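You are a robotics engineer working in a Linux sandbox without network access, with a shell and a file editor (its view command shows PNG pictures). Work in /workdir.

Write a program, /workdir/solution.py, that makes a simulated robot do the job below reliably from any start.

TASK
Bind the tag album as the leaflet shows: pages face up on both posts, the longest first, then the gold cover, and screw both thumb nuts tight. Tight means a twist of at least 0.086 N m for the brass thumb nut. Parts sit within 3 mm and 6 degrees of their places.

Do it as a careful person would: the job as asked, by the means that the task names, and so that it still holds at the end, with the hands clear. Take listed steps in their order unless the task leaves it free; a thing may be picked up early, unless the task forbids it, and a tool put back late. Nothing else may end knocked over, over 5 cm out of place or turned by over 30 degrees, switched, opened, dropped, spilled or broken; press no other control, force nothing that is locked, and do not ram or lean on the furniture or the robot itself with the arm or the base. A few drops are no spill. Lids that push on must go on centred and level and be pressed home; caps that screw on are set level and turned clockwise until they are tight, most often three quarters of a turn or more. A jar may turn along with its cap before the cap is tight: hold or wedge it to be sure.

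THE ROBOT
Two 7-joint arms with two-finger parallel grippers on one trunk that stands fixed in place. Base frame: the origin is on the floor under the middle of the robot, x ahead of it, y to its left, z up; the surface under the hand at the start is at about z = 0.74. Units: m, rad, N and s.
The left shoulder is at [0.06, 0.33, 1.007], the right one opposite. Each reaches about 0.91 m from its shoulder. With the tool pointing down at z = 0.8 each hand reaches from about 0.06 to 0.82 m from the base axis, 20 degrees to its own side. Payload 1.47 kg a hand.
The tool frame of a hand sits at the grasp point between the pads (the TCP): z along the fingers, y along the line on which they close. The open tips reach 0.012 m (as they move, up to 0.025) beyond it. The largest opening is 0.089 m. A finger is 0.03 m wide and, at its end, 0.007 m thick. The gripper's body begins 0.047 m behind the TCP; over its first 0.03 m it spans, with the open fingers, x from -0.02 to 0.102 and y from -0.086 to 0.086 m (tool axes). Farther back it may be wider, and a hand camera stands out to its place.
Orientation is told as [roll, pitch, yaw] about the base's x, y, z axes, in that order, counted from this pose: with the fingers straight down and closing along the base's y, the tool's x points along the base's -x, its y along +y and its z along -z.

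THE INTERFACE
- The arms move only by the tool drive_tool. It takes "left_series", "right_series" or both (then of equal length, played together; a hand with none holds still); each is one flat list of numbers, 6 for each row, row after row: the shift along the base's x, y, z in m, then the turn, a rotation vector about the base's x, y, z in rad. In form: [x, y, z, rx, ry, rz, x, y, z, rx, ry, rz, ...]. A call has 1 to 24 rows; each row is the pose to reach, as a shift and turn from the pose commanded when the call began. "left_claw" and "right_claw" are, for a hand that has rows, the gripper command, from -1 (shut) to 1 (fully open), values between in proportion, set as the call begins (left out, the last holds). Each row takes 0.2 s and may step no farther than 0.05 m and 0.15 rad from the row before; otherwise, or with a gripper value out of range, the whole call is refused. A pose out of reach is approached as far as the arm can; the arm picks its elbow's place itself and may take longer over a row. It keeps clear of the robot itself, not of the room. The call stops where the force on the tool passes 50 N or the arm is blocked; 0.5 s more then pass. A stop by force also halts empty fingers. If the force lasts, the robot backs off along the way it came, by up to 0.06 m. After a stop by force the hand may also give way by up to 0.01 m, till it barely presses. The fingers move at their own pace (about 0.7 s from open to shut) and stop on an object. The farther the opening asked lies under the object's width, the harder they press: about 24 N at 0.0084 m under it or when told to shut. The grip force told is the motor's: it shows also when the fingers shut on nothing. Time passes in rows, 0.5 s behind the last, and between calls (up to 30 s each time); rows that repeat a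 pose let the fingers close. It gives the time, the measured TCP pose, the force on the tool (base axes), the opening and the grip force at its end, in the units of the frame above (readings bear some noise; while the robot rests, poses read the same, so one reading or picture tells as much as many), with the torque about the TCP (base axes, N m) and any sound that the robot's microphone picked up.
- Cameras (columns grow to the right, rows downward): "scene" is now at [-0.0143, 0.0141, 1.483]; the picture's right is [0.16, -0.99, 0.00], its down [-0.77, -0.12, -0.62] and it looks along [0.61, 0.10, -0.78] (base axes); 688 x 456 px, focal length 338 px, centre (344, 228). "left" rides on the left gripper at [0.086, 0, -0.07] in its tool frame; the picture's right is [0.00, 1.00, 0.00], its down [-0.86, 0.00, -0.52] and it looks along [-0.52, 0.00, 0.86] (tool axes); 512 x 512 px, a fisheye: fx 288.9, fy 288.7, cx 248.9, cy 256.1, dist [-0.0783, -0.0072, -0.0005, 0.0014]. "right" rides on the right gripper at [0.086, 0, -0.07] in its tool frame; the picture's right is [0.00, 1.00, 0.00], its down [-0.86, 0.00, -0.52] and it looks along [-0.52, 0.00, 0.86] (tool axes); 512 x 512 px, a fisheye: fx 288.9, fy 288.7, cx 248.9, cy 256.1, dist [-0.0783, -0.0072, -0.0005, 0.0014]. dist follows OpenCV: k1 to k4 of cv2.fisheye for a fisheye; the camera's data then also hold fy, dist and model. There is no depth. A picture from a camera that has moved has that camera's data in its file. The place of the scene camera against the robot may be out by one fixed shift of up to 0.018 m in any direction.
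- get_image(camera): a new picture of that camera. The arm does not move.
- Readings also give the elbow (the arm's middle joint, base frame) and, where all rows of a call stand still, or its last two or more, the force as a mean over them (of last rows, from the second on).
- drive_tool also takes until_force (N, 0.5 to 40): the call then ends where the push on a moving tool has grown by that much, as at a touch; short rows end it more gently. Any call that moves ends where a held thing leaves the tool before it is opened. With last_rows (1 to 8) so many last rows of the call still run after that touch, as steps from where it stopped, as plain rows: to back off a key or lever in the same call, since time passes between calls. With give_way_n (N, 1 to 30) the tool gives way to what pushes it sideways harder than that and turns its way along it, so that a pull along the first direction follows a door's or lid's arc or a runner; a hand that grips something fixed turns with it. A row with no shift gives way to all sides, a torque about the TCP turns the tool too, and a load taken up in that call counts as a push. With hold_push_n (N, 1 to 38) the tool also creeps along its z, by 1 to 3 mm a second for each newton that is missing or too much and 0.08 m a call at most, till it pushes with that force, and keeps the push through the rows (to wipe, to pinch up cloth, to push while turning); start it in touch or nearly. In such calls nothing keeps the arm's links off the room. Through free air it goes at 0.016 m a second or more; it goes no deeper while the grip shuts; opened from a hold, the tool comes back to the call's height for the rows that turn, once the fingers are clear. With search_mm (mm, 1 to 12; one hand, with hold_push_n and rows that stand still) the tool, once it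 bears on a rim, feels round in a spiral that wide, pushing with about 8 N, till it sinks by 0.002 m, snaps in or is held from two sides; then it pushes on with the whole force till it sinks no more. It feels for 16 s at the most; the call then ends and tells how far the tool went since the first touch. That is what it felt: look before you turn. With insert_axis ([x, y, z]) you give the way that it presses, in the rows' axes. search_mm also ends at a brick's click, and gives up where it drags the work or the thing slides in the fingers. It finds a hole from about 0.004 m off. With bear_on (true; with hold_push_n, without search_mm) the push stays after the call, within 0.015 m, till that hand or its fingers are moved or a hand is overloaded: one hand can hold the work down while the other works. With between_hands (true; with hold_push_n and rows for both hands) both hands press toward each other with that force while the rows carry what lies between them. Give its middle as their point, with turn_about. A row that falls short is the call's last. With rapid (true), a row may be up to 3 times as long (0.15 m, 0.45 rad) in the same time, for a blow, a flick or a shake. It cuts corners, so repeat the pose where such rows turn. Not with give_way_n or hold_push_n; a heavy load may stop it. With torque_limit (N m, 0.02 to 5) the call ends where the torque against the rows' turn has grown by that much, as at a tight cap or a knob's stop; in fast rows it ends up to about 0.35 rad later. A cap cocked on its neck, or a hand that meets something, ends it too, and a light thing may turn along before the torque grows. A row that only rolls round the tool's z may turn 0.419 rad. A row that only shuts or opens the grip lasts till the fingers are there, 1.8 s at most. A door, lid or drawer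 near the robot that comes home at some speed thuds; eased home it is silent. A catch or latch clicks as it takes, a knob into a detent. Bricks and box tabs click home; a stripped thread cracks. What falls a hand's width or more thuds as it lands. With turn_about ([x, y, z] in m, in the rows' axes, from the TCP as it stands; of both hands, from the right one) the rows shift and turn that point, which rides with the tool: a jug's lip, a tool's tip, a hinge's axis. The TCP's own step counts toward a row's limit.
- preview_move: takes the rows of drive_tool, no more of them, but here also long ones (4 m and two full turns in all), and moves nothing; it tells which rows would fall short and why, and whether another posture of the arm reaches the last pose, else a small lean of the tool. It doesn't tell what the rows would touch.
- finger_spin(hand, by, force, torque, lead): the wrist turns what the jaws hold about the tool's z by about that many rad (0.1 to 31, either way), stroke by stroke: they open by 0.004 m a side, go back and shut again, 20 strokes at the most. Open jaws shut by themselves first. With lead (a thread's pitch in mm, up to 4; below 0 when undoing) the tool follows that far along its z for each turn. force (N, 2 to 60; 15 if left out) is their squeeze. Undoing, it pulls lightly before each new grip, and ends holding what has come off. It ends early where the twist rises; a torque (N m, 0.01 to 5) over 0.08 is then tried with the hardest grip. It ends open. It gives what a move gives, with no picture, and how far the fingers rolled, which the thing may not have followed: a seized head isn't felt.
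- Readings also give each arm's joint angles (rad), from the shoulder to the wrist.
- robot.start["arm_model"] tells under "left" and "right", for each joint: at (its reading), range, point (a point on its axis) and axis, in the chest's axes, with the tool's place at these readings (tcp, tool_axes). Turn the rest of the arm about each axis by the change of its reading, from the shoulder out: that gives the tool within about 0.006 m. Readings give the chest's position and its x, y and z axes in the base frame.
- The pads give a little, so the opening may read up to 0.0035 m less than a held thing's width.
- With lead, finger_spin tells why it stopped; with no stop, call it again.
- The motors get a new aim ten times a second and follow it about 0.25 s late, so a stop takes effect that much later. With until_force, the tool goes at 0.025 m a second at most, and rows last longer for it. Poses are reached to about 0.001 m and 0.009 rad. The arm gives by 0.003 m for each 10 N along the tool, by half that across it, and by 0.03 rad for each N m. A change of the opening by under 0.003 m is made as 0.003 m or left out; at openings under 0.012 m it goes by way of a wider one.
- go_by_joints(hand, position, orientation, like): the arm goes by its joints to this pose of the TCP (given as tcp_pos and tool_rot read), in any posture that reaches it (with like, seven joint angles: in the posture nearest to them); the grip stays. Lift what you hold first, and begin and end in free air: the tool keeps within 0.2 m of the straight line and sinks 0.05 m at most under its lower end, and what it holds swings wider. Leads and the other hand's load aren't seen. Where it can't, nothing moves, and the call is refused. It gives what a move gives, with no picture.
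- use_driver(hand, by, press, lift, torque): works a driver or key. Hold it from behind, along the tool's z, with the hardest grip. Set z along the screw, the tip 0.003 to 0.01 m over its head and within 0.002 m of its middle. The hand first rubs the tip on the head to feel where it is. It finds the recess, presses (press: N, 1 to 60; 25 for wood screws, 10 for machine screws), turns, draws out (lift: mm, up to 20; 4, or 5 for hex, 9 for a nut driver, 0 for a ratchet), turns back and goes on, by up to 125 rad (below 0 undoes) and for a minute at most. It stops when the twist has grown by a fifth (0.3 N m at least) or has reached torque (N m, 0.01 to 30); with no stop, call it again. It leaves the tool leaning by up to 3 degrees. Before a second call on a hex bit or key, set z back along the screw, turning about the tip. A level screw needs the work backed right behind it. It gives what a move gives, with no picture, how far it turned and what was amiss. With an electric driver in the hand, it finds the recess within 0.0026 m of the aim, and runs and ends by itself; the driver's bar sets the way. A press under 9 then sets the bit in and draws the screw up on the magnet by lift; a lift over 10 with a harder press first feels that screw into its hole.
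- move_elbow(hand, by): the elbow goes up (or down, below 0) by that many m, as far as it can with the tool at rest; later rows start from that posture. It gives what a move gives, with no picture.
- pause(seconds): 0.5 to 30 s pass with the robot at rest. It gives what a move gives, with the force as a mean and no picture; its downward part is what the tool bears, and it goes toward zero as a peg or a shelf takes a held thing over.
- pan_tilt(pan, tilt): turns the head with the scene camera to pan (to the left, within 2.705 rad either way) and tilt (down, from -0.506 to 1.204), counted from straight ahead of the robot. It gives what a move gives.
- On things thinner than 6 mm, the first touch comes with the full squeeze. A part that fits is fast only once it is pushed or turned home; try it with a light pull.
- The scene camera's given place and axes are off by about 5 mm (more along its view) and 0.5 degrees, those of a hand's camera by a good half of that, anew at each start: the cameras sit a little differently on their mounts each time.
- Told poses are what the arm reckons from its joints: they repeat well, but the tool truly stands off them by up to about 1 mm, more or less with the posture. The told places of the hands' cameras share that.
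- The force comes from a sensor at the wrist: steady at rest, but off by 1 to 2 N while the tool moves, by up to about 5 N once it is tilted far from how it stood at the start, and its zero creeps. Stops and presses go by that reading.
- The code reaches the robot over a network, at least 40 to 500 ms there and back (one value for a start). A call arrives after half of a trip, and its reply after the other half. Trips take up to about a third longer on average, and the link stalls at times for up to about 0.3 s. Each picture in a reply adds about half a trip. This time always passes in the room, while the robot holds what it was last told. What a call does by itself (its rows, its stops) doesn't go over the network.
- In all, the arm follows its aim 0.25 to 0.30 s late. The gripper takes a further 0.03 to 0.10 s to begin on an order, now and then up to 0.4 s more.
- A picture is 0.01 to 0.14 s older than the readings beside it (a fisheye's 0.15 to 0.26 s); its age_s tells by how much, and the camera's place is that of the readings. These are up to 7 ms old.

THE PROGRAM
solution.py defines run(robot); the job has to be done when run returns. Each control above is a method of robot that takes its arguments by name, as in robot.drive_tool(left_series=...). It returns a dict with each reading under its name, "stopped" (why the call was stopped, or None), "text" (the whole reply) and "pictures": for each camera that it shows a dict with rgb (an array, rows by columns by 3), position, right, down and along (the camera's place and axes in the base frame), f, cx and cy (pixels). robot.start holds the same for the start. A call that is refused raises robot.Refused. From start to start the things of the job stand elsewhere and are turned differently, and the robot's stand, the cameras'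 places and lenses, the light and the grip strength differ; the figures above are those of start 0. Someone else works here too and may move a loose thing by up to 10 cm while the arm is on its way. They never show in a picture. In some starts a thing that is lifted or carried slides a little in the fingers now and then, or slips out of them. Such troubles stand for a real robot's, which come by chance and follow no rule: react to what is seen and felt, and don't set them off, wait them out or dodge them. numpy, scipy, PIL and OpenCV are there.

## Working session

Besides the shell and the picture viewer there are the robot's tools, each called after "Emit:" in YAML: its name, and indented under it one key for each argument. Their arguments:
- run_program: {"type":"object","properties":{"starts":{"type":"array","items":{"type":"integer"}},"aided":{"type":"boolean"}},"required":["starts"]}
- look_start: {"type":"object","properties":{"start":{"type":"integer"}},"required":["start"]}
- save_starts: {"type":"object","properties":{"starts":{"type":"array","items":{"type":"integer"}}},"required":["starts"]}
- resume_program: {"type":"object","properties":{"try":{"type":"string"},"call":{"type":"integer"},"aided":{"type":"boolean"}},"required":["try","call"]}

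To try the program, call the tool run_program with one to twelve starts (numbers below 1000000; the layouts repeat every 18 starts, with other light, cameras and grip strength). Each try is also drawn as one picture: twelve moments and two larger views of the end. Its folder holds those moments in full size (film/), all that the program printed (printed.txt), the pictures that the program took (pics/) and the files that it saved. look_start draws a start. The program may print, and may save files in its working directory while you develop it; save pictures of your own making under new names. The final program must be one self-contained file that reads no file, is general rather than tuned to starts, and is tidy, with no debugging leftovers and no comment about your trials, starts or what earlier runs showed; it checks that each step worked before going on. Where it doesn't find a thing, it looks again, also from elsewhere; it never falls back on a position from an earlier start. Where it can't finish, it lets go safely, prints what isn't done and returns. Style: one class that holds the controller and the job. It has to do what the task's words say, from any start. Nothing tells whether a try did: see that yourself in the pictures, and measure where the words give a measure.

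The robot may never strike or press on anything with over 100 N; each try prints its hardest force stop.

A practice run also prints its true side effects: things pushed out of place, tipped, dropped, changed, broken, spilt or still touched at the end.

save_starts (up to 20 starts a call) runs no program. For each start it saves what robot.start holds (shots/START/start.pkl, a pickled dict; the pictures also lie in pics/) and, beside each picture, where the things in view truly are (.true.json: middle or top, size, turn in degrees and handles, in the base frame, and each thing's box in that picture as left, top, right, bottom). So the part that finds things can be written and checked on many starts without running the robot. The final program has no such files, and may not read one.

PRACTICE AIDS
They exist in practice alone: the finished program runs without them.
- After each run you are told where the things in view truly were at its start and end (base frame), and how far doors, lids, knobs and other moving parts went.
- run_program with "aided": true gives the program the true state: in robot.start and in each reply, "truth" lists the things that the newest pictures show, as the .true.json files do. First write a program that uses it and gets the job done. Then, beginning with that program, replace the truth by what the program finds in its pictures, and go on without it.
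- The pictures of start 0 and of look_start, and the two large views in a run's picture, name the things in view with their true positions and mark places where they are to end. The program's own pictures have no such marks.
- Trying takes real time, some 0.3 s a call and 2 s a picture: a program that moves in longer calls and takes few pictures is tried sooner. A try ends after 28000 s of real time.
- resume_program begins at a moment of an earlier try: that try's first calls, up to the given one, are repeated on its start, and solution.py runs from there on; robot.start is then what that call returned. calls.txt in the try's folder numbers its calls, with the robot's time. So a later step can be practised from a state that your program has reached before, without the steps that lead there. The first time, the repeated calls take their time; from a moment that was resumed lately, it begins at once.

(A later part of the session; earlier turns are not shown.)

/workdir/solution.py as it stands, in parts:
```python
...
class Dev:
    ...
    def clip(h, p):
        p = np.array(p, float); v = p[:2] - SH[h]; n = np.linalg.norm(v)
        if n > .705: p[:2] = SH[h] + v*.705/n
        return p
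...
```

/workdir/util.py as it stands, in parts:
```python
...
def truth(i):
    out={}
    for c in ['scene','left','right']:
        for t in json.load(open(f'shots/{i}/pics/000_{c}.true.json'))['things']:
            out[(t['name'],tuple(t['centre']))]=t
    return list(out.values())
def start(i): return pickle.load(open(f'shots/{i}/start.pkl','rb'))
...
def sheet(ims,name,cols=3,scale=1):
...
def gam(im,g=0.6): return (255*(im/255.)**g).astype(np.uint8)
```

```bash
cd /workdir; mkdir -p parts; cat > parts/p1_head.py <<'E'
"""Binds the tag album: six leaves onto the two posts, then both thumb nuts."""
from types import SimpleNamespace as Record

import cv2
import numpy as np
from numpy.linalg import inv, norm
from scipy import ndimage
from scipy.optimize import least_squares
from scipy.spatial.transform import Rotation

HANDS = ("left", "right")
SIDE = {"left": 1.0, "right": -1.0}
DOWN = np.diag([-1.0, 1.0, -1.0, 1.0])

# The leaves in binding order. Tint is the mean (log red/green, log blue/green) against the table.
# A leaf's frame lies on its face midway between the holes, with x toward its pointed end.
LEAVES = [
    Record(name="album back", length=0.152, tint=(0.35, -0.47), spread=0.13),
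    Record(name="red page", length=0.141, tint=(0.70, 0.00), spread=0.17),
    Record(name="green page", length=0.130, tint=(-0.37, -0.26), spread=0.20),
    Record(name="white page", length=0.119, tint=(0.30, -0.02), spread=0.12),
    Record(name="blue page", length=0.108, tint=(-0.18, 0.31), spread=0.18),
    Record(name="pink page", length=0.097, tint=(0.45, 0.10), spread=0.10),
    Record(name="gold cover", length=0.086, tint=(0.29, -0.73), spread=0.22),
]
WIDTH, THICK, CHAMFER, MARGIN = 0.056, 0.00245, 0.011, 0.013
POST_SIDE, POST_TOP, REST_TOP = 0.017, 0.023, 0.016
NUT_RADIUS, NUT_HEIGHT, NUT_LEAD = 0.009, 0.014, 0.001


def frame(position=(0, 0, 0), turn=(0, 0, 0)):
    matrix = np.eye(4)
    matrix[:3, :3] = Rotation.from_rotvec(turn).as_matrix()
    matrix[:3, 3] = position
    return matrix


def carry(matrix, points):
    return np.asarray(points) @ matrix[:3, :3].T + matrix[:3, 3]


def turn_of(matrix):
    return Rotation.from_matrix(matrix[:3, :3]).as_rotvec()


def yaw_of(matrix):
    return np.arctan2(matrix[1, 0] - matrix[0, 1], matrix[0, 0] + matrix[1, 1])


def wrap(angle):
    return (angle + np.pi) % (2 * np.pi) - np.pi


def raised(matrix, by):
    return frame((0, 0, by)) @ matrix


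def level(matrix, height):
    return frame((matrix[0, 3], matrix[1, 3], height), (0, 0, yaw_of(matrix)))


class AlbumBinder:
    def __init__(self, robot):
        self.robot = robot
        self.state = robot.start
        self.aim = {hand: self.tool(hand) for hand in HANDS}
        self.mount = {hand: self.nominal_mount(hand) for hand in HANDS}
        self.balance = {}
        self.table = {hand: 0.74 for hand in HANDS}

    def tool(self, hand):
        turn = Rotation.from_euler("xyz", self.state[hand + "_tool_rot"]).as_rotvec()
        return frame(self.state[hand + "_tcp_pos"], turn) @ DOWN

    @staticmethod
    def tip_depth(opening):
        """How far the finger tips stand beyond the TCP at this opening."""
        return np.interp(opening, (0, 0.018, 0.036, 0.056, 0.071, 0.089),
                         (0.0243, 0.0247, 0.024, 0.0215, 0.0182, 0.012))

E
cat > parts/p3_vision.py <<'E'
    # ---------------------------------------------------------------- cameras

    def nominal_mount(self, hand):
        picture = self.robot.start["pictures"][hand]
        camera = frame(picture["position"])
        axes = np.column_stack([picture[axis] for axis in ("right", "down", "along")])
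        camera[:3, :3] = Rotation.from_matrix(axes).as_matrix()
        return inv(self.tool(hand)) @ camera

    def look(self, hand):
        """A hand camera's picture, balanced on the table's colour, with the gripper masked out."""
        lens = self.robot.get_image(camera=hand)["pictures"][hand]
        rgb = lens["rgb"].astype(np.float32)
        rows, columns = np.indices(rgb.shape[:2])
        clear = (np.hypot(columns - lens["cx"], rows - lens["cy"]) < 272) & (rows < 410)
        view = Record(hand=hand, lens=lens, rgb=rgb, tool=self.tool(hand), clear=clear.astype(np.float32))
        opening = self.state[hand + "_width"]
        for side in (-1, 1):
            for thickness, reach in ((0.009, self.tip_depth(opening) + 0.001), (0.016, 0.003), (0.05, -0.018)):
                box = [(x, side * (opening / 2 + y), z) for x in (-0.017, 0.017)
                       for y in (-0.0005, thickness) for z in (-0.045, reach)]
                self.hide(view, carry(view.tool, box))
        if hand not in self.balance:
            ground = self.overhead(view, self.table[hand])
            tints = self.tone(ground.rgb[ground.clear & (ground.rgb.min(axis=2) > 50)])[:, :2]
            cast = np.array([-0.06, 0.01])
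            for window in (0.2, 0.1, 0.05):
                cast = np.median(tints[norm(tints - cast, axis=1) < window], axis=0)
            self.balance[hand] = np.exp([-cast[0], 0, -cast[1]]).astype(np.float32)
        view.rgb = cv2.GaussianBlur(rgb, (0, 0), 0.6) * self.balance[hand]
        return view

    def eye(self, view):
        return view.tool @ self.mount[view.hand]

    def project(self, view, points):
        x, y, z = np.moveaxis(carry(inv(self.eye(view)), points), -1, 0)
        lens, radius = view.lens, np.hypot(x, y) + 1e-12
        angle = np.arctan2(radius, z)
        scale = angle * np.polyval([*lens["dist"][::-1], 1], np.minimum(angle, 1.4) ** 2) / radius
        return np.stack([lens["cx"] + lens["f"] * scale * x, lens["cy"] + lens["fy"] * scale * y], axis=-1)

    def hide(self, view, corners):
        """Masks out the convex body with these corners."""
        points = np.linspace(corners[:, None], corners[None, :], 5).reshape(-1, 3)
        hull = cv2.convexHull(np.round(self.project(view, points)).astype(np.int32))
        cv2.fillConvexPoly(view.clear, hull, 0)

    def sample(self, view, points):
        """The colours at these points of the room, and which of them are in clear view."""
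        shape = points.shape[:-1]
        pixels = self.project(view, points).astype(np.float32).reshape(shape[0], -1, 2)
        rgb = cv2.remap(view.rgb, pixels, None, cv2.INTER_LINEAR)
        clear = cv2.remap(view.clear, pixels, None, cv2.INTER_LINEAR)
        return rgb.reshape(*shape, 3), clear.reshape(shape) > 0.99

    @staticmethod
    def tone(rgb):
        """Tint and (down-weighted) brightness, both logarithmic."""
        red, green, blue = np.moveaxis(np.log(rgb + 8), -1, 0)
        return np.stack([red - green, blue - green, (red + green + blue) / 6], axis=-1)

    def overhead(self, view, height, cell=0.003):
        """The picture redrawn as a map of the level plane at this height."""
        eye = self.eye(view)
        above = eye[2, 3] - height
        count = int((1.3 * above + 0.03) / cell)
        steps = np.arange(-2 * count, 2 * count) * cell / 2
        x, y = np.meshgrid(*(eye[:2, 3] + 0.9 * above * eye[:2, 2])[:, None] + steps)
        points = np.dstack([x, y, np.full_like(x, height)])
        rgb, clear = self.sample(view, points)
        points, rgb, clear = (cv2.resize(layer, None, fx=0.5, fy=0.5, interpolation=cv2.INTER_AREA)
                              for layer in (points, rgb, clear.astype(np.float32)))
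        return Record(points=points, rgb=rgb, clear=clear > 0.99, cell=cell)

    # ---------------------------------------------------------------- outlines

    @staticmethod
    def corners(leaf):
        end, half = leaf.length - MARGIN, WIDTH / 2
        return np.array([(-MARGIN, -half, 0), (end - CHAMFER, -half, 0), (end, CHAMFER - half, 0),
                         (end, half - CHAMFER, 0), (end - CHAMFER, half, 0), (-MARGIN, half, 0)])

    @staticmethod
    def inset(leaf, points):
        """How far these points of the leaf's frame lie inside its outline."""
        side = WIDTH / 2 - np.abs(points[..., 1])
        end = leaf.length - MARGIN - points[..., 0]
        return np.minimum.reduce([side, end, points[..., 0] + MARGIN, (side + end - CHAMFER) / np.sqrt(2)])

    def leaf_shape(self, leaf):
        """The outline in short pieces with their outward directions, and points of the face."""
        corners, rim, outward = self.corners(leaf), [], []
        for first, last in zip(corners, np.roll(corners, -1, axis=0)):
            along = (last - first) / norm(last - first)
            count = max(1, round(norm(last - first) / 0.012))
            rim.append(np.linspace(first + 0.002 * along, last - 0.002 * along, 10 * count))
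            outward.append(np.tile((along[1], -along[0], 0), (10 * count, 1)))
        face = np.mgrid[-MARGIN:leaf.length:0.0013, -WIDTH:WIDTH:0.0013, 0:1].reshape(3, -1).T
        from_hole = np.hypot(face[:, 0], np.abs(face[:, 1]) - POST_SIDE)
        return Record(rim=np.vstack(rim).reshape(-1, 10, 3), outward=np.vstack(outward).reshape(-1, 10, 3),
                      face=face, depth=np.minimum(self.inset(leaf, face), from_hole - 0.003))

    def find_edges(self, view, pose, shape, reach):
        """Where each piece of the outline truly lies, looking this far to either side of it."""
        rim, outward = carry(pose, shape.rim), shape.outward @ pose[:3, :3].T
        step = 0.4 * norm(rim - self.eye(view)[:3, 3], axis=2).mean() / view.lens["f"]
        count = int(reach / step) + 8
        offsets = np.arange(-count, count + 1) * step
        rgb, clear = self.sample(view, rim[:, :, None] + offsets[:, None] * outward[:, :, None])
        face = carry(pose, shape.face[shape.depth > reach + 0.0005])
        face_rgb, face_clear = self.sample(view, face)
        face, face_tone = face[face_clear], self.tone(face_rgb[face_clear])
        seen = np.flatnonzero(clear[:, :, count - 7:count + 8].all(axis=(1, 2)) & (len(face) > 20))
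        pieces, found = [], []
        for piece in seen:
            palette = face_tone[np.argsort(norm(face - rim[piece].mean(axis=0), axis=1))[:90]]
            gaps = ((self.tone(rgb[piece])[:, :, None] - palette) ** 2).sum(axis=3)
            belongs = np.exp(-np.partition(gaps, 1, axis=2)[:, :, 1] / 0.14 ** 2).mean(axis=0)
            drop = ndimage.correlate1d(belongs, np.r_[np.ones(7), 0, -np.ones(7)] / 7, mode="nearest")
            slope = norm(ndimage.gaussian_filter1d(rgb[piece], 1.0, axis=1, order=1), axis=2)
            slope = np.sqrt(slope).mean(axis=0)
            at = 3 + np.argmax(drop[3:-8])
            if drop[at] < 0.3:
                continue
            at += np.argmax(slope[at - 2:at + 6]) - 2
            before, peak, after = slope[at - 1:at + 2]
            shift = np.clip((after - before) / max(2 * (2 * peak - before - after), 1e-6), -0.5, 0.5)
            pieces.append(piece)
            found.append(rim[piece] + (offsets[at] + shift * step) * outward[piece])
        pixels = self.project(view, np.reshape(found, (-1, *rim.shape[1:])))
        across = (pixels[:, -1] - pixels[:, 0])[:, ::-1] * (1, -1)
        return Record(view=view, rim=shape.rim[pieces], pixels=pixels, seen=len(seen),
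                      across=across / norm(across, axis=1, keepdims=True))

    def misfit(self, edges, pose):
        """The distance in pixels of each found piece from the outline at this pose."""
        gaps = self.project(edges.view, carry(pose, edges.rim)) - edges.pixels
        return (gaps.mean(axis=1) * edges.across).sum(axis=1)

    def fit_leaf(self, view, leaf, guess, reach=0.005, rise=0.006, tilt=0.05):
        """The leaf's pose near this guess; rise and tilt tell how unsure its height and lean are."""
        shape, change = self.leaf_shape(leaf), np.zeros(6)
        middle = frame((leaf.length / 2 - MARGIN, 0, 0))
        slack = np.array([0.01, 0.01, rise, tilt, tilt, 0.2])

        def moved(by):
            return guess @ middle @ frame(*(by * slack).reshape(2, 3)) @ inv(middle)

        for span, scale in ((reach, 2.0), (0.6 * reach, 1.0), (0.0015, 0.5)):
            edges = self.find_edges(view, moved(change), shape, span)
            if len(edges.rim) < 6:
                return None
            change = least_squares(lambda by: np.r_[self.soften(self.misfit(edges, moved(by)) / scale), by],
                                   change, max_nfev=25).x
        pose = moved(change)
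        rgb, clear = self.sample(view, carry(pose, shape.face[shape.depth > 0.002]))
        good = np.abs(self.misfit(edges, pose)) < 1.0
        if clear.sum() < 50 or norm(self.tone(rgb[clear].mean(axis=0))[:2] - leaf.tint) > 1.2 * leaf.spread:
            return None
        return Record(pose=pose, edges=edges, support=good.sum(), quality=good.sum() / edges.seen,
                      spine=(good & (edges.rim[:, :, 0].max(axis=1) < 0.001 - MARGIN)).sum())

    @staticmethod
    def soften(errors):
        return np.sign(errors) * np.sqrt(np.log1p(errors ** 2))

    def spot_leaf(self, view, leaf):
        """Searches the whole picture for this leaf; gives its best fit or None."""
        guesses = []
        for height in (THICK, REST_TOP + THICK):
            ground = self.overhead(view, self.table[view.hand] + height)
            tint = self.tone(cv2.GaussianBlur(ground.rgb, (0, 0), 1.1))[..., :2]
            likeness = np.exp(-0.5 * (norm(tint - leaf.tint, axis=2) / leaf.spread) ** 2)
            likeness = np.where(ground.clear, likeness, 0.35).astype(np.float32)
            patch = np.mgrid[-30:31, -30:31, 0:1][[1, 0, 2], :, :, 0].transpose(1, 2, 0) * ground.cell
            to_holes = frame((MARGIN - leaf.length / 2, 0, 0))
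            yaws, scores = np.arange(0, np.pi, np.pi / 36), []
            for yaw in yaws:
                inset = self.inset(leaf, carry(inv(frame(turn=(0, 0, yaw)) @ to_holes), patch))
                inside, around = inset > 0, (inset <= 0) & (inset > -0.009)
                scores.append(cv2.filter2D(likeness, -1, inside / inside.sum() - 0.8 * around / around.sum()))
            best = np.max(scores, axis=0)
            for row, column in np.argwhere((best == ndimage.maximum_filter(best, 15)) & (best > 0.3)):
                yaw = yaws[np.argmax([score[row, column] for score in scores])]
                guesses += [(best[row, column], frame(ground.points[row, column], (0, 0, yaw + flip)) @ to_holes)
                            for flip in (0, np.pi)]
        fits = []
        for _, guess in sorted(guesses, key=lambda entry: -entry[0])[:8]:
            fit = self.fit_leaf(view, leaf, guess, 0.007, 0.01, 0.1)
            fit = fit and self.fit_leaf(view, leaf, fit.pose, 0.004)
            if fit and fit.quality > 0.65 and fit.support >= 12 and self.lies_low(view.hand, leaf, fit.pose):
                fits.append(fit)
        return max(fits, key=lambda fit: fit.quality * fit.support, default=None)

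    def lies_low(self, hand, leaf, pose):
        heights = carry(pose, self.corners(leaf))[:, 2] - self.table[hand]
        return -0.015 < heights.min() < 0.035 and pose[2, 2] > 0.85

    def fit_mount(self, hand, leaf, views, pose):
        """Corrects the camera's place on the hand from several views of one leaf at rest."""
        fits = [self.fit_leaf(view, leaf, pose, 0.008) for view in views]
        fits = [fit and self.fit_leaf(view, leaf, fit.pose, 0.003) for view, fit in zip(views, fits)]
        if not all(fit and fit.quality > 0.65 for fit in fits):
            return None
        nominal = self.mount[hand]

        def errors(change):
            self.mount[hand] = nominal @ frame(change[:3] * 0.002, change[3:6] * 0.004)
            place = pose @ frame(change[6:9] * 0.01, change[9:12] * 0.05)
            wobble = change[12:].reshape(-1, 3) * 0.00012
            gaps = [self.misfit(fit.edges, frame(shift) @ place) for fit, shift in zip(fits, wobble)]
            return np.r_[np.concatenate(gaps) / 0.4, change]

        result = least_squares(errors, np.zeros(12 + 3 * len(fits)), loss="soft_l1")
        if np.percentile(np.abs(errors(result.x)), 85) > 2:
            self.mount[hand] = nominal
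            return None
        return pose @ frame(result.x[6:9] * 0.01, result.x[9:12] * 0.05)

E
cat > vt.py <<'E'
from util import *
import glob,time,sys
np.set_printoptions(precision=2,suppress=True,linewidth=200)
def load(files):
    g={};exec(''.join(open(f).read() for f in files),g);return g
G=load(sorted(glob.glob('parts/p*.py')));globals().update({k:v for k,v in G.items() if not k.startswith('__')})
class Fake:
    def __init__(s,i): s.start=start(i%18)
    def get_image(s,camera): return {'pictures':{camera:s.pic}}
def binder(i): return AlbumBinder(Fake(i))
def view(b,l): b.robot.pic=l['pic'];b.state=l['st'];return b.look(l['cam'])
KEY=['album back','red album','green album','white album','blue album','pink album','gold album']
def tpose(T,k):
    t=[t for t in T if KEY[k] in t['name']][0]
    z=t['centre'][2]+.0012 if k else .7425
    if k and abs(z-.7582)<.0005:z=.7584
    return frame((*t['centre'][:2],z),(0,0,np.radians(t['yaw'])))@frame((MARGIN-LEAVES[k].length/2,0,0))
def err(P,Q,k):
    m=frame((LEAVES[k].length/2-MARGIN,0,0));d=inv(Q@m)@P@m;return np.r_[d[:3,3]*1e3,np.degrees(turn_of(d))]
def draw(b,v,fits,sc=2):
    im=cv2.resize(gam(np.clip(v.rgb,0,255),.75),None,fx=sc,fy=sc,interpolation=cv2.INTER_CUBIC)
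    for leaf,f in fits:
        if f is None: continue
        a=np.linspace(0,6.28,16);H=np.vstack([np.c_[.003*np.cos(a),s*.017+.003*np.sin(a),0*a] for s in(-1,1)])
        for p in b.project(v,carry(f.pose,np.vstack([b.leaf_shape(leaf).rim.reshape(-1,3)[::2],H]))): cv2.circle(im,tuple(int(round(x)) for x in (p+.5)*sc-.5),0,(0,255,255),-1)
        for p,m in zip(f.edges.pixels.mean(1),b.misfit(f.edges,f.pose)): cv2.circle(im,tuple(int(round(x)) for x in (p+.5)*sc-.5),2,(0,255,0) if abs(m)<1 else (255,0,255),-1)
    return im
E
cat > t1.py <<'E'
from vt import *
for r in sorted(glob.glob('runs/008*')):
    i=int(r.split('start')[1]);b=binder(i);T=truth(i);L=pickle.load(open(r+'/log.pkl','rb'))
    for h,k in(('left',3),('right',1)):
        v=view(b,[l for l in L if l['cam']==h][0]);t=time.time();out=[]
        for j in range(7):
            f=b.spot_leaf(v,LEAVES[j])
            if j==k:P=f.pose
            if f:
                e=err(f.pose,tpose(T,j),j);out.append('%d:q%.2f/%d %.0fmm %.0f/%.0fdeg'%(j,f.quality,f.support,norm(e[:3]),norm(e[3:5]),e[5]))
        print(i,h,' | '.join(out),'%.1fs'%(time.time()-t))
        m0=b.mount[h];P=b.fit_mount(h,LEAVES[k],[view(b,l) for l in L if l['cam']==h and l['tag'].startswith('cal')],P)
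        if P is None: print('CAL FAIL');continue
        d=inv(m0)@b.mount[h];print('   mount',d[:3,3]*1e3,turn_of(d)*1e3,'leaf',err(P,tpose(T,k),k))
        for l in L:
            if l['cam']==h and l['tag'].startswith('near'):
                j=[n for n in range(7) if l['tag'][5:] in KEY[n]][0];v=view(b,l);f=b.fit_leaf(v,LEAVES[j],tpose(T,j))
                print('     ',j,*((err(f.pose,tpose(T,j),j),'q%.2f'%f.quality,f.support,f.spine,'rms %.2f'%np.std(b.misfit(f.edges,f.pose))) if f else [None]))
E
python3 t1.py
```

```text
11 left 0:q1.00/34 4mm 0/-0deg | 1:q0.89/16 4mm 4/180deg | 2:q0.80/24 2mm 1/-1deg | 3:q0.93/26 3mm 0/-0deg | 5:q1.00/24 4mm 0/-0deg | 6:q0.82/18 335mm 4/53deg 9.6s
   mount [-0.55 -1.14  4.82] [-3.51  0.4   3.34] leaf [ 1.53 -0.43 -1.63  0.01  0.18 -0.72]
      5 [ 2.24 -1.66 -1.71 -0.42  0.12 -0.74] q1.00 24 5 rms 0.11
      2 [ 0.44 -0.31 -1.85  0.11  0.21 -0.61] q0.97 29 4 rms 0.35
      0 [-0.53  0.71 -1.69 -0.1   0.16 -0.19] q1.00 34 5 rms 0.09
11 right 0:q1.00/14 2mm 2/-1deg | 1:q1.00/32 5mm 2/0deg | 4:q0.96/25 5mm 2/1deg | 6:q1.00/22 4mm 1/0deg 7.1s
   mount [-0.14  3.07 -1.68] [-1.35  4.06  0.5 ] leaf [ 0.88 -0.04 -0.39 -0.29 -0.09  0.49]
      6 [-1.7  -0.49  0.03 -0.26  0.63  0.45] q1.00 22 5 rms 0.21
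      4 [ 0.5  -0.18 -0.48 -1.21 -0.4   0.39] q0.81 21 3 rms 0.49
      0 [-0.01  0.42 -0.32 -0.17  0.19 -0.49] q1.00 34 5 rms 0.08
12 left 0:q1.00/34 3mm 1/-0deg | 1:q0.78/25 6mm 4/180deg | 2:q0.83/25 4mm 2/1deg | 3:q0.96/27 1mm 1/-0deg | 4:q0.86/18 15mm 4/-180deg | 5:q1.00/24 1mm 1/0deg | 6:q1.00/22 426mm 11/-11deg 10.3s
   mount [-0.93  1.05 -0.71] [-1.12  3.81  1.63] leaf [ 0.04 -0.21 -0.03 -0.33  0.04 -0.11]
      5 [-1.11 -0.13 -0.05 -0.45 -0.15 -0.17] q1.00 24 5 rms 0.21
      2 [-1.11 -0.11 -0.12 -0.36 -0.14 -0.22] q0.90 27 4 rms 0.41
      0 [-0.18  0.15 -0.68 -0.19 -0.04 -0.28] q1.00 34 5 rms 0.10
12 right 0:q0.80/16 666mm 1/-91deg | 1:q0.97/29 4mm 2/-0deg | 4:q1.00/26 3mm 2/-1deg | 6:q1.00/22 4mm 0/-0deg 7.4s
   mount [ 1.79 -1.12  1.41] [ 4.38  4.52 -1.6 ] leaf [-0.34 -0.27  0.26 -0.16  0.11 -0.17]
      6 [-1.12 -0.27  0.78 -0.78  0.61 -0.25] q1.00 22 5 rms 0.11
      4 [-1.08 -0.54  0.64  1.46  0.3  -0.23] q0.96 25 5 rms 0.29
      0 [-1.05  0.31  0.6   0.24  0.25 -0.36] q1.00 34 5 rms 0.07
17 left 0:q1.00/27 6mm 1/-0deg | 2:q0.78/18 2mm 1/-178deg | 3:q1.00/28 2mm 1/0deg | 5:q1.00/24 1mm 0/0deg | 6:q0.80/16 182mm 15/-171deg 7.4s
   mount [-1.87  1.8  -1.03] [6.55 1.49 1.51] leaf [-0.12 -0.04 -0.1  -0.13  0.1   0.15]
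      5 [ 0.05  0.52  0.4  -0.13 -0.23  0.08] q0.96 23 4 rms 0.38
      2 [-0.3   0.26 -0.19  0.06 -0.16  0.11] q1.00 30 5 rms 0.18
      0 [-1.05  1.18  0.61 -0.64  0.18 -0.23] q1.00 34 5 rms 0.12
17 right 0:q1.00/31 6mm 2/-0deg | 1:q0.94/30 6mm 1/0deg | 4:q0.85/22 4mm 3/2deg | 6:q0.95/21 5mm 0/0deg 7.1s
   mount [-2.01 -4.85 -2.66] [ 1.14 -0.82  0.51] leaf [ 0.02 -0.8  -0.41 -0.23  0.06  0.2 ]
      6 [ 0.02 -0.64 -0.16 -1.15  0.6   0.09] q1.00 22 5 rms 0.12
      4 [-0.86 -0.81  0.01 -0.44  0.23  0.11] q0.73 19 3 rms 0.71
      0 [-0.34 -0.58 -0.37 -0.14  0.21 -0.27] q1.00 34 5 rms 0.04
3 left 0:q1.00/34 6mm 0/-0deg | 1:q0.87/20 10mm 4/1deg | 2:q0.87/26 7mm 2/-0deg | 3:q1.00/28 6mm 1/-0deg | 5:q1.00/24 4mm 1/-0deg | 6:q0.86/19 27mm 7/94deg 9.5s
   mount [ 0.86  3.37 -3.1 ] [-1.85  4.32  1.03] leaf [ 0.33 -0.12  0.58 -0.3   0.11 -0.27]
      5 [ 0.09  0.27  0.83 -0.28 -0.03 -0.31] q1.00 24 5 rms 0.14
      2 [ 0.43  0.5   0.31  0.23  0.2  -0.36] q0.93 28 3 rms 0.44
      0 [ 0.89  0.81 -0.57  0.02  0.19 -0.24] q1.00 34 5 rms 0.06
3 right 1:q1.00/32 2mm 2/1deg | 4:q1.00/26 4mm 2/1deg | 6:q1.00/22 4mm 1/1deg 5.7s
   mount [1.24 0.51 1.61] [-5.07 -3.42  0.  ] leaf [-0.13 -0.12 -0.95 -0.29  0.05  0.53]
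      6 [-0.3  -0.05 -0.63 -0.48  0.47  0.56] q1.00 22 5 rms 0.11
      4 [-1.06  0.37 -0.64  0.55 -0.05  0.53] q0.88 23 3 rms 0.63
      0 [-0.47  0.31 -0.35  0.08  0.12 -0.27] q1.00 34 5 rms 0.08
5 left 0:q1.00/34 5mm 1/-0deg | 1:q0.92/22 12mm 3/-1deg | 2:q0.87/26 4mm 1/-0deg | 3:q0.96/27 3mm 1/0deg | 4:q0.78/14 17mm 1/-0deg | 5:q1.00/24 4mm 1/0deg | 6:q0.82/18 29mm 5/-89deg 9.9s
   mount [0.72 1.53 1.01] [ 0.34  3.53 -0.89] leaf [ 0.31 -0.82 -0.69 -0.07  0.24  0.11]
      5 [-0.29 -0.65 -0.62 -0.28  0.31  0.12] q1.00 24 5 rms 0.11
      2 [-0.64 -0.8  -1.2  -0.13  0.03  0.11] q0.97 29 4 rms 0.29
      0 [-1.65  0.69 -1.28 -0.09  0.26  0.2 ] q1.00 34 5 rms 0.12
5 right 0:q1.00/13 6mm 3/-0deg | 1:q0.97/31 6mm 2/-0deg | 4:q0.96/25 5mm 3/-0deg | 6:q1.00/22 6mm 1/-0deg 7.2s
   mount [-2.44 -3.9  -1.21] [  0.25   1.4  -23.39] leaf [ 0.51  0.13  0.37 -0.83 -0.07  0.86]
      6 [-0.09  0.48  0.93 -0.97  0.78  0.76] q1.00 22 5 rms 0.19
      4 [-0.92  0.87  1.08  2.29  0.24  0.64] q0.69 18 4 rms 0.77
      0 [ 2.23  3.52  0.57 -0.53  0.16  0.67] q1.00 34 5 rms 0.13
6 left 0:q1.00/34 3mm 3/-1deg | 3:q1.00/28 4mm 1/0deg | 5:q1.00/17 4mm 0/0deg | 6:q0.77/17 223mm 7/-3deg 6.2s
   mount [-0.66  1.24 -1.03] [-0.66 -0.39 -6.47] leaf [-0.95  1.82  1.38  0.21  0.    0.71]
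      5 [-1.59  0.8   1.55 -0.21  0.33  0.43] q1.00 24 5 rms 0.10
      2 [-2.89  0.44  1.05 -0.56  0.13  0.57] q0.91 21 3 rms 0.70
      0 [-0.87  1.6   1.28 -0.04  0.09 -0.16] q1.00 29 5 rms 0.15
6 right 0:q1.00/34 3mm 2/-1deg | 1:q0.97/31 5mm 1/-1deg | 4:q0.84/16 14mm 5/1deg | 6:q1.00/19 5mm 1/-2deg 7.5s
   mount [ 0.22 -0.19 -1.27] [-7.46 10.08 -0.07] leaf [-0.18 -0.27  1.75 -0.59 -0.25 -0.85]
      6 [ 0.95 -1.    2.16 -0.39  0.18 -0.91] q1.00 22 5 rms 0.17
      4 [ 0.13 -2.27  1.29 -0.28 -0.15 -0.87] q0.69 18 3 rms 0.72
      0 [ 1.04 -1.93  1.5   0.38 -0.21 -0.94] q1.00 34 5 rms 0.09
```

```bash
cd /workdir; cat > t2.py <<'E'
from vt import *
ims=[]
for i,h,tag,j in [(5,'right','near blue',4),(6,'left','near green',2),(17,'right','near blue',4)]:
    b=binder(i);T=truth(i);L=pickle.load(open(f'runs/008_start{i}/log.pkl','rb'))
    view(b,[l for l in L if l['cam']==h][0])
    v=view(b,[l for l in L if l['cam']==h and l['tag']==tag][0]);f=b.fit_leaf(v,LEAVES[j],tpose(T,j),.008);f=b.fit_leaf(v,LEAVES[j],f.pose,.003)
    v.rgb[...,0]+=30*(1-v.clear)
    ims.append(draw(b,v,[(LEAVES[j],f)],3)[330:1230,430:1100])
sheet(ims,'a',3)
for i,h,k in[(5,'right',1),(6,'right',1),(11,'left',3)]:
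    b=binder(i);T=truth(i);L=pickle.load(open(f'runs/008_start{i}/log.pkl','rb'))
    view(b,[l for l in L if l['cam']==h][0])
    for l in L:
        if l['cam']==h and l['tag'].startswith('cal'):
            v=view(b,l);f=b.fit_leaf(v,LEAVES[k],tpose(T,k),.008);f=b.fit_leaf(v,LEAVES[k],f.pose,.003)
            C=frame(l['pic']['position']);C[:3,:3]=np.column_stack([l['pic'][a] for a in('right','down','along')]);d=inv(b.eye(v))@C
            print(i,err(f.pose,tpose(T,k),k),round(f.quality,2),np.std(b.misfit(f.edges,f.pose)).round(2),'cam-vs-tcp',(C-b.eye(v))[:3,3]*1e3,turn_of(d)*1e3)
E
python3 t2.py
```

```text
5 [ 4.14  3.31  1.69 -0.11  0.42 -0.34] 1.0 0.27 cam-vs-tcp [-1.45  1.75  0.29] [-0.64  0.02  0.56]
5 [ 4.89 -2.16  2.24 -1.16 -0.77 -0.44] 0.91 0.46 cam-vs-tcp [-0.12  3.31 -0.22] [-1.16  0.04  0.82]
5 [-1.49 -4.62  1.96 -0.14 -0.26 -0.8 ] 0.94 0.38 cam-vs-tcp [1.89 1.7  0.03] [-0.57  0.95 -1.18]
5 [ 4.85 -3.07 -0.71 -0.68 -0.53 -0.13] 1.0 0.17 cam-vs-tcp [0.53 3.04 0.55] [-0.84  0.93  1.97]
5 [ 4.15  2.81  3.07 -1.03  0.22  0.11] 1.0 0.2 cam-vs-tcp [-1.84  1.65 -0.16] [-0.77  1.7   0.77]
5 [ 4.37  3.17 -0.25 -0.05 -0.48 -0.37] 1.0 0.22 cam-vs-tcp [-1.23  1.73 -0.01] [-0.54  0.33  0.24]
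6 [-0.47 -1.58  1.41  0.12  0.14 -1.12] 0.97 0.29 cam-vs-tcp [ 0.99 -1.81 -0.02] [-1.42 -1.33 -2.05]
6 [-2.05 -1.08  0.67 -0.21  0.01 -1.24] 0.88 0.48 cam-vs-tcp [-0.24 -2.48  0.17] [-2.04 -2.6  -1.94]
6 [-0.66  1.36  0.    0.37  0.03 -1.51] 1.0 0.09 cam-vs-tcp [-1.07 -2.07 -0.25] [-1.83  0.46 -2.37]
6 [-1.26 -1.15  0.66 -0.85  0.42 -1.21] 1.0 0.26 cam-vs-tcp [-0.   -2.21 -0.31] [-0.31 -0.53  0.49]
6 [ 0.07 -3.05 -0.22  0.61  0.22 -1.28] 1.0 0.2 cam-vs-tcp [ 1.39 -1.68  0.11] [-1.02 -2.37 -0.83]
6 [-1.03 -1.93  1.67 -0.04  0.25 -0.8 ] 1.0 0.16 cam-vs-tcp [ 0.97 -1.37 -0.09] [-1.7  -1.44  0.37]
11 [-0.51  1.38  3.83  0.16  0.4  -0.6 ] 1.0 0.12 cam-vs-tcp [-1.2   0.73 -1.53] [-5.58  1.37  0.98]
11 [ 0.61  2.9   2.15  0.14  0.39 -0.38] 1.0 0.12 cam-vs-tcp [ 0.75  1.55 -0.29] [-3.54  3.04  1.32]
11 [ 3.92 -0.13  2.23  0.14 -0.44 -0.73] 1.0 0.09 cam-vs-tcp [ 1.08  1.   -0.4 ] [-0.13  4.67  0.66]
11 [ 0.81  2.14  2.56  0.03  0.42 -0.52] 1.0 0.11 cam-vs-tcp [0.59 0.6  0.18] [-2.65  2.27  4.14]
11 [-2.15 -0.38  1.93  0.61  0.39 -0.57] 1.0 0.14 cam-vs-tcp [ 0.06  0.6  -0.05] [-2.95  1.78  0.24]
11 [ 1.79 -0.05  3.08 -0.36  0.11 -0.61] 1.0 0.13 cam-vs-tcp [-0.45 -0.01 -0.05] [-2.33  2.56 -0.79]
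```

View /workdir/my/a.png

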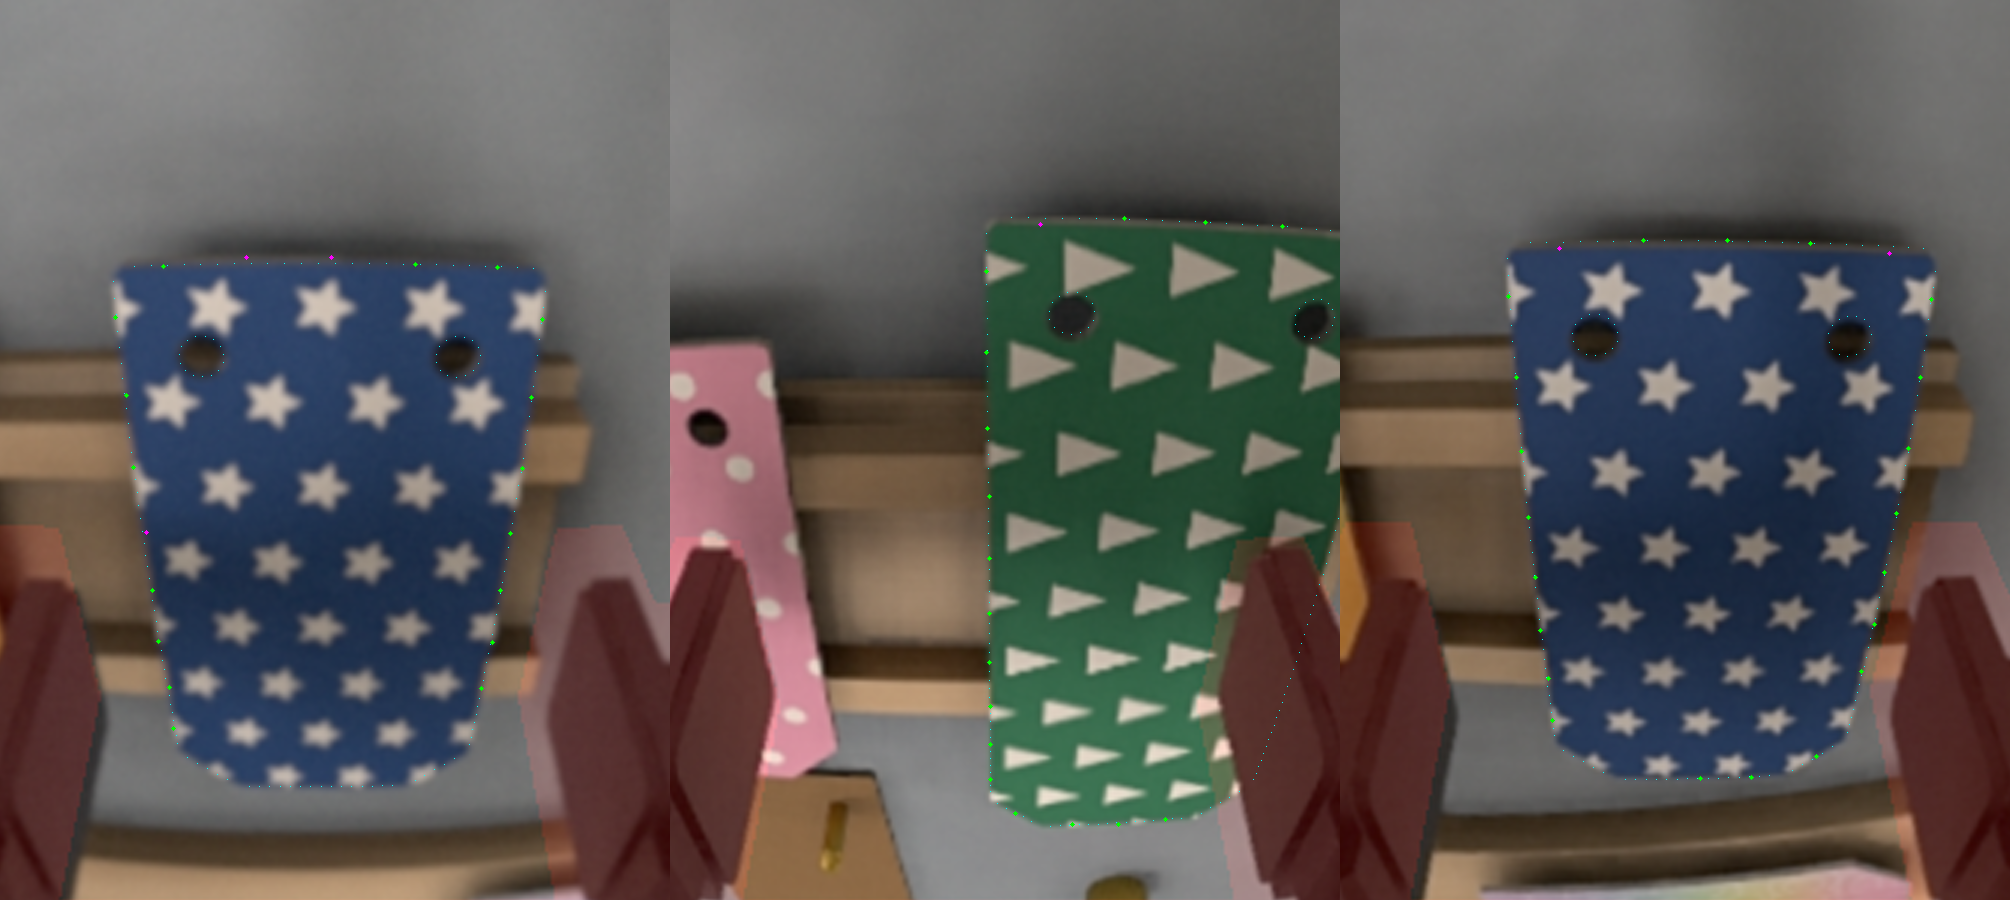

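```bash
cd /workdir && ls && cat parts/p1_head.py
```

```text
ba_test.py
base_dev.py
col.py
my
parts
pics
runs
shots
solution.py
start0
t1.py
t2.py
util.py
vt.py
"""Binds the tag album: six leaves onto the two posts, then both thumb nuts."""
from types import SimpleNamespace as Record

import cv2
import numpy as np
from numpy.linalg import inv, norm
from scipy import ndimage
from scipy.optimize import least_squares
from scipy.spatial.transform import Rotation

HANDS = ("left", "right")
SIDE = {"left": 1.0, "right": -1.0}
DOWN = np.diag([-1.0, 1.0, -1.0, 1.0])

# The leaves in binding order. Tint is the mean (log red/green, log blue/green) against the table.
# A leaf's frame lies on its face midway between the holes, with x toward its pointed end.
LEAVES = [
    Record(name="album back", length=0.152, tint=(0.35, -0.47), spread=0.13),
    Record(name="red page", length=0.141, tint=(0.70, 0.00), spread=0.17),
    Record(name="green page", length=0.130, tint=(-0.37, -0.26), spread=0.20),
    Record(name="white page", length=0.119, tint=(0.30, -0.02), spread=0.12),
    Record(name="blue page", length=0.108, tint=(-0.18, 0.31), spread=0.18),
    Record(name="pink page", length=0.097, tint=(0.45, 0.10), spread=0.10),
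    Record(name="gold cover", length=0.086, tint=(0.29, -0.73), spread=0.22),
]
WIDTH, THICK, CHAMFER, MARGIN = 0.056, 0.00245, 0.011, 0.013
POST_SIDE, POST_TOP, REST_TOP = 0.017, 0.023, 0.016
NUT_RADIUS, NUT_HEIGHT, NUT_LEAD = 0.009, 0.014, 0.001


def frame(position=(0, 0, 0), turn=(0, 0, 0)):
    matrix = np.eye(4)
    matrix[:3, :3] = Rotation.from_rotvec(turn).as_matrix()
    matrix[:3, 3] = position
    return matrix


def carry(matrix, points):
    return np.asarray(points) @ matrix[:3, :3].T + matrix[:3, 3]


def turn_of(matrix):
    return Rotation.from_matrix(matrix[:3, :3]).as_rotvec()


def yaw_of(matrix):
    return np.arctan2(matrix[1, 0] - matrix[0, 1], matrix[0, 0] + matrix[1, 1])


def wrap(angle):
    return (angle + np.pi) % (2 * np.pi) - np.pi


def raised(matrix, by):
    return frame((0, 0, by)) @ matrix


def level(matrix, height):
    return frame((matrix[0, 3], matrix[1, 3], height), (0, 0, yaw_of(matrix)))


class AlbumBinder:
    def __init__(self, robot):
        self.robot = robot
        self.state = robot.start
        self.aim = {hand: self.tool(hand) for hand in HANDS}
        self.mount = {hand: self.nominal_mount(hand) for hand in HANDS}
        self.balance = {}
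        self.table = {hand: 0.74 for hand in HANDS}

    def tool(self, hand):
        turn = Rotation.from_euler("xyz", self.state[hand + "_tool_rot"]).as_rotvec()
        return frame(self.state[hand + "_tcp_pos"], turn) @ DOWN

    @staticmethod
    def tip_depth(opening):
        """How far the finger tips stand beyond the TCP at this opening."""
        return np.interp(opening, (0, 0.018, 0.036, 0.056, 0.071, 0.089),
                         (0.0243, 0.0247, 0.024, 0.0215, 0.0182, 0.012))
```

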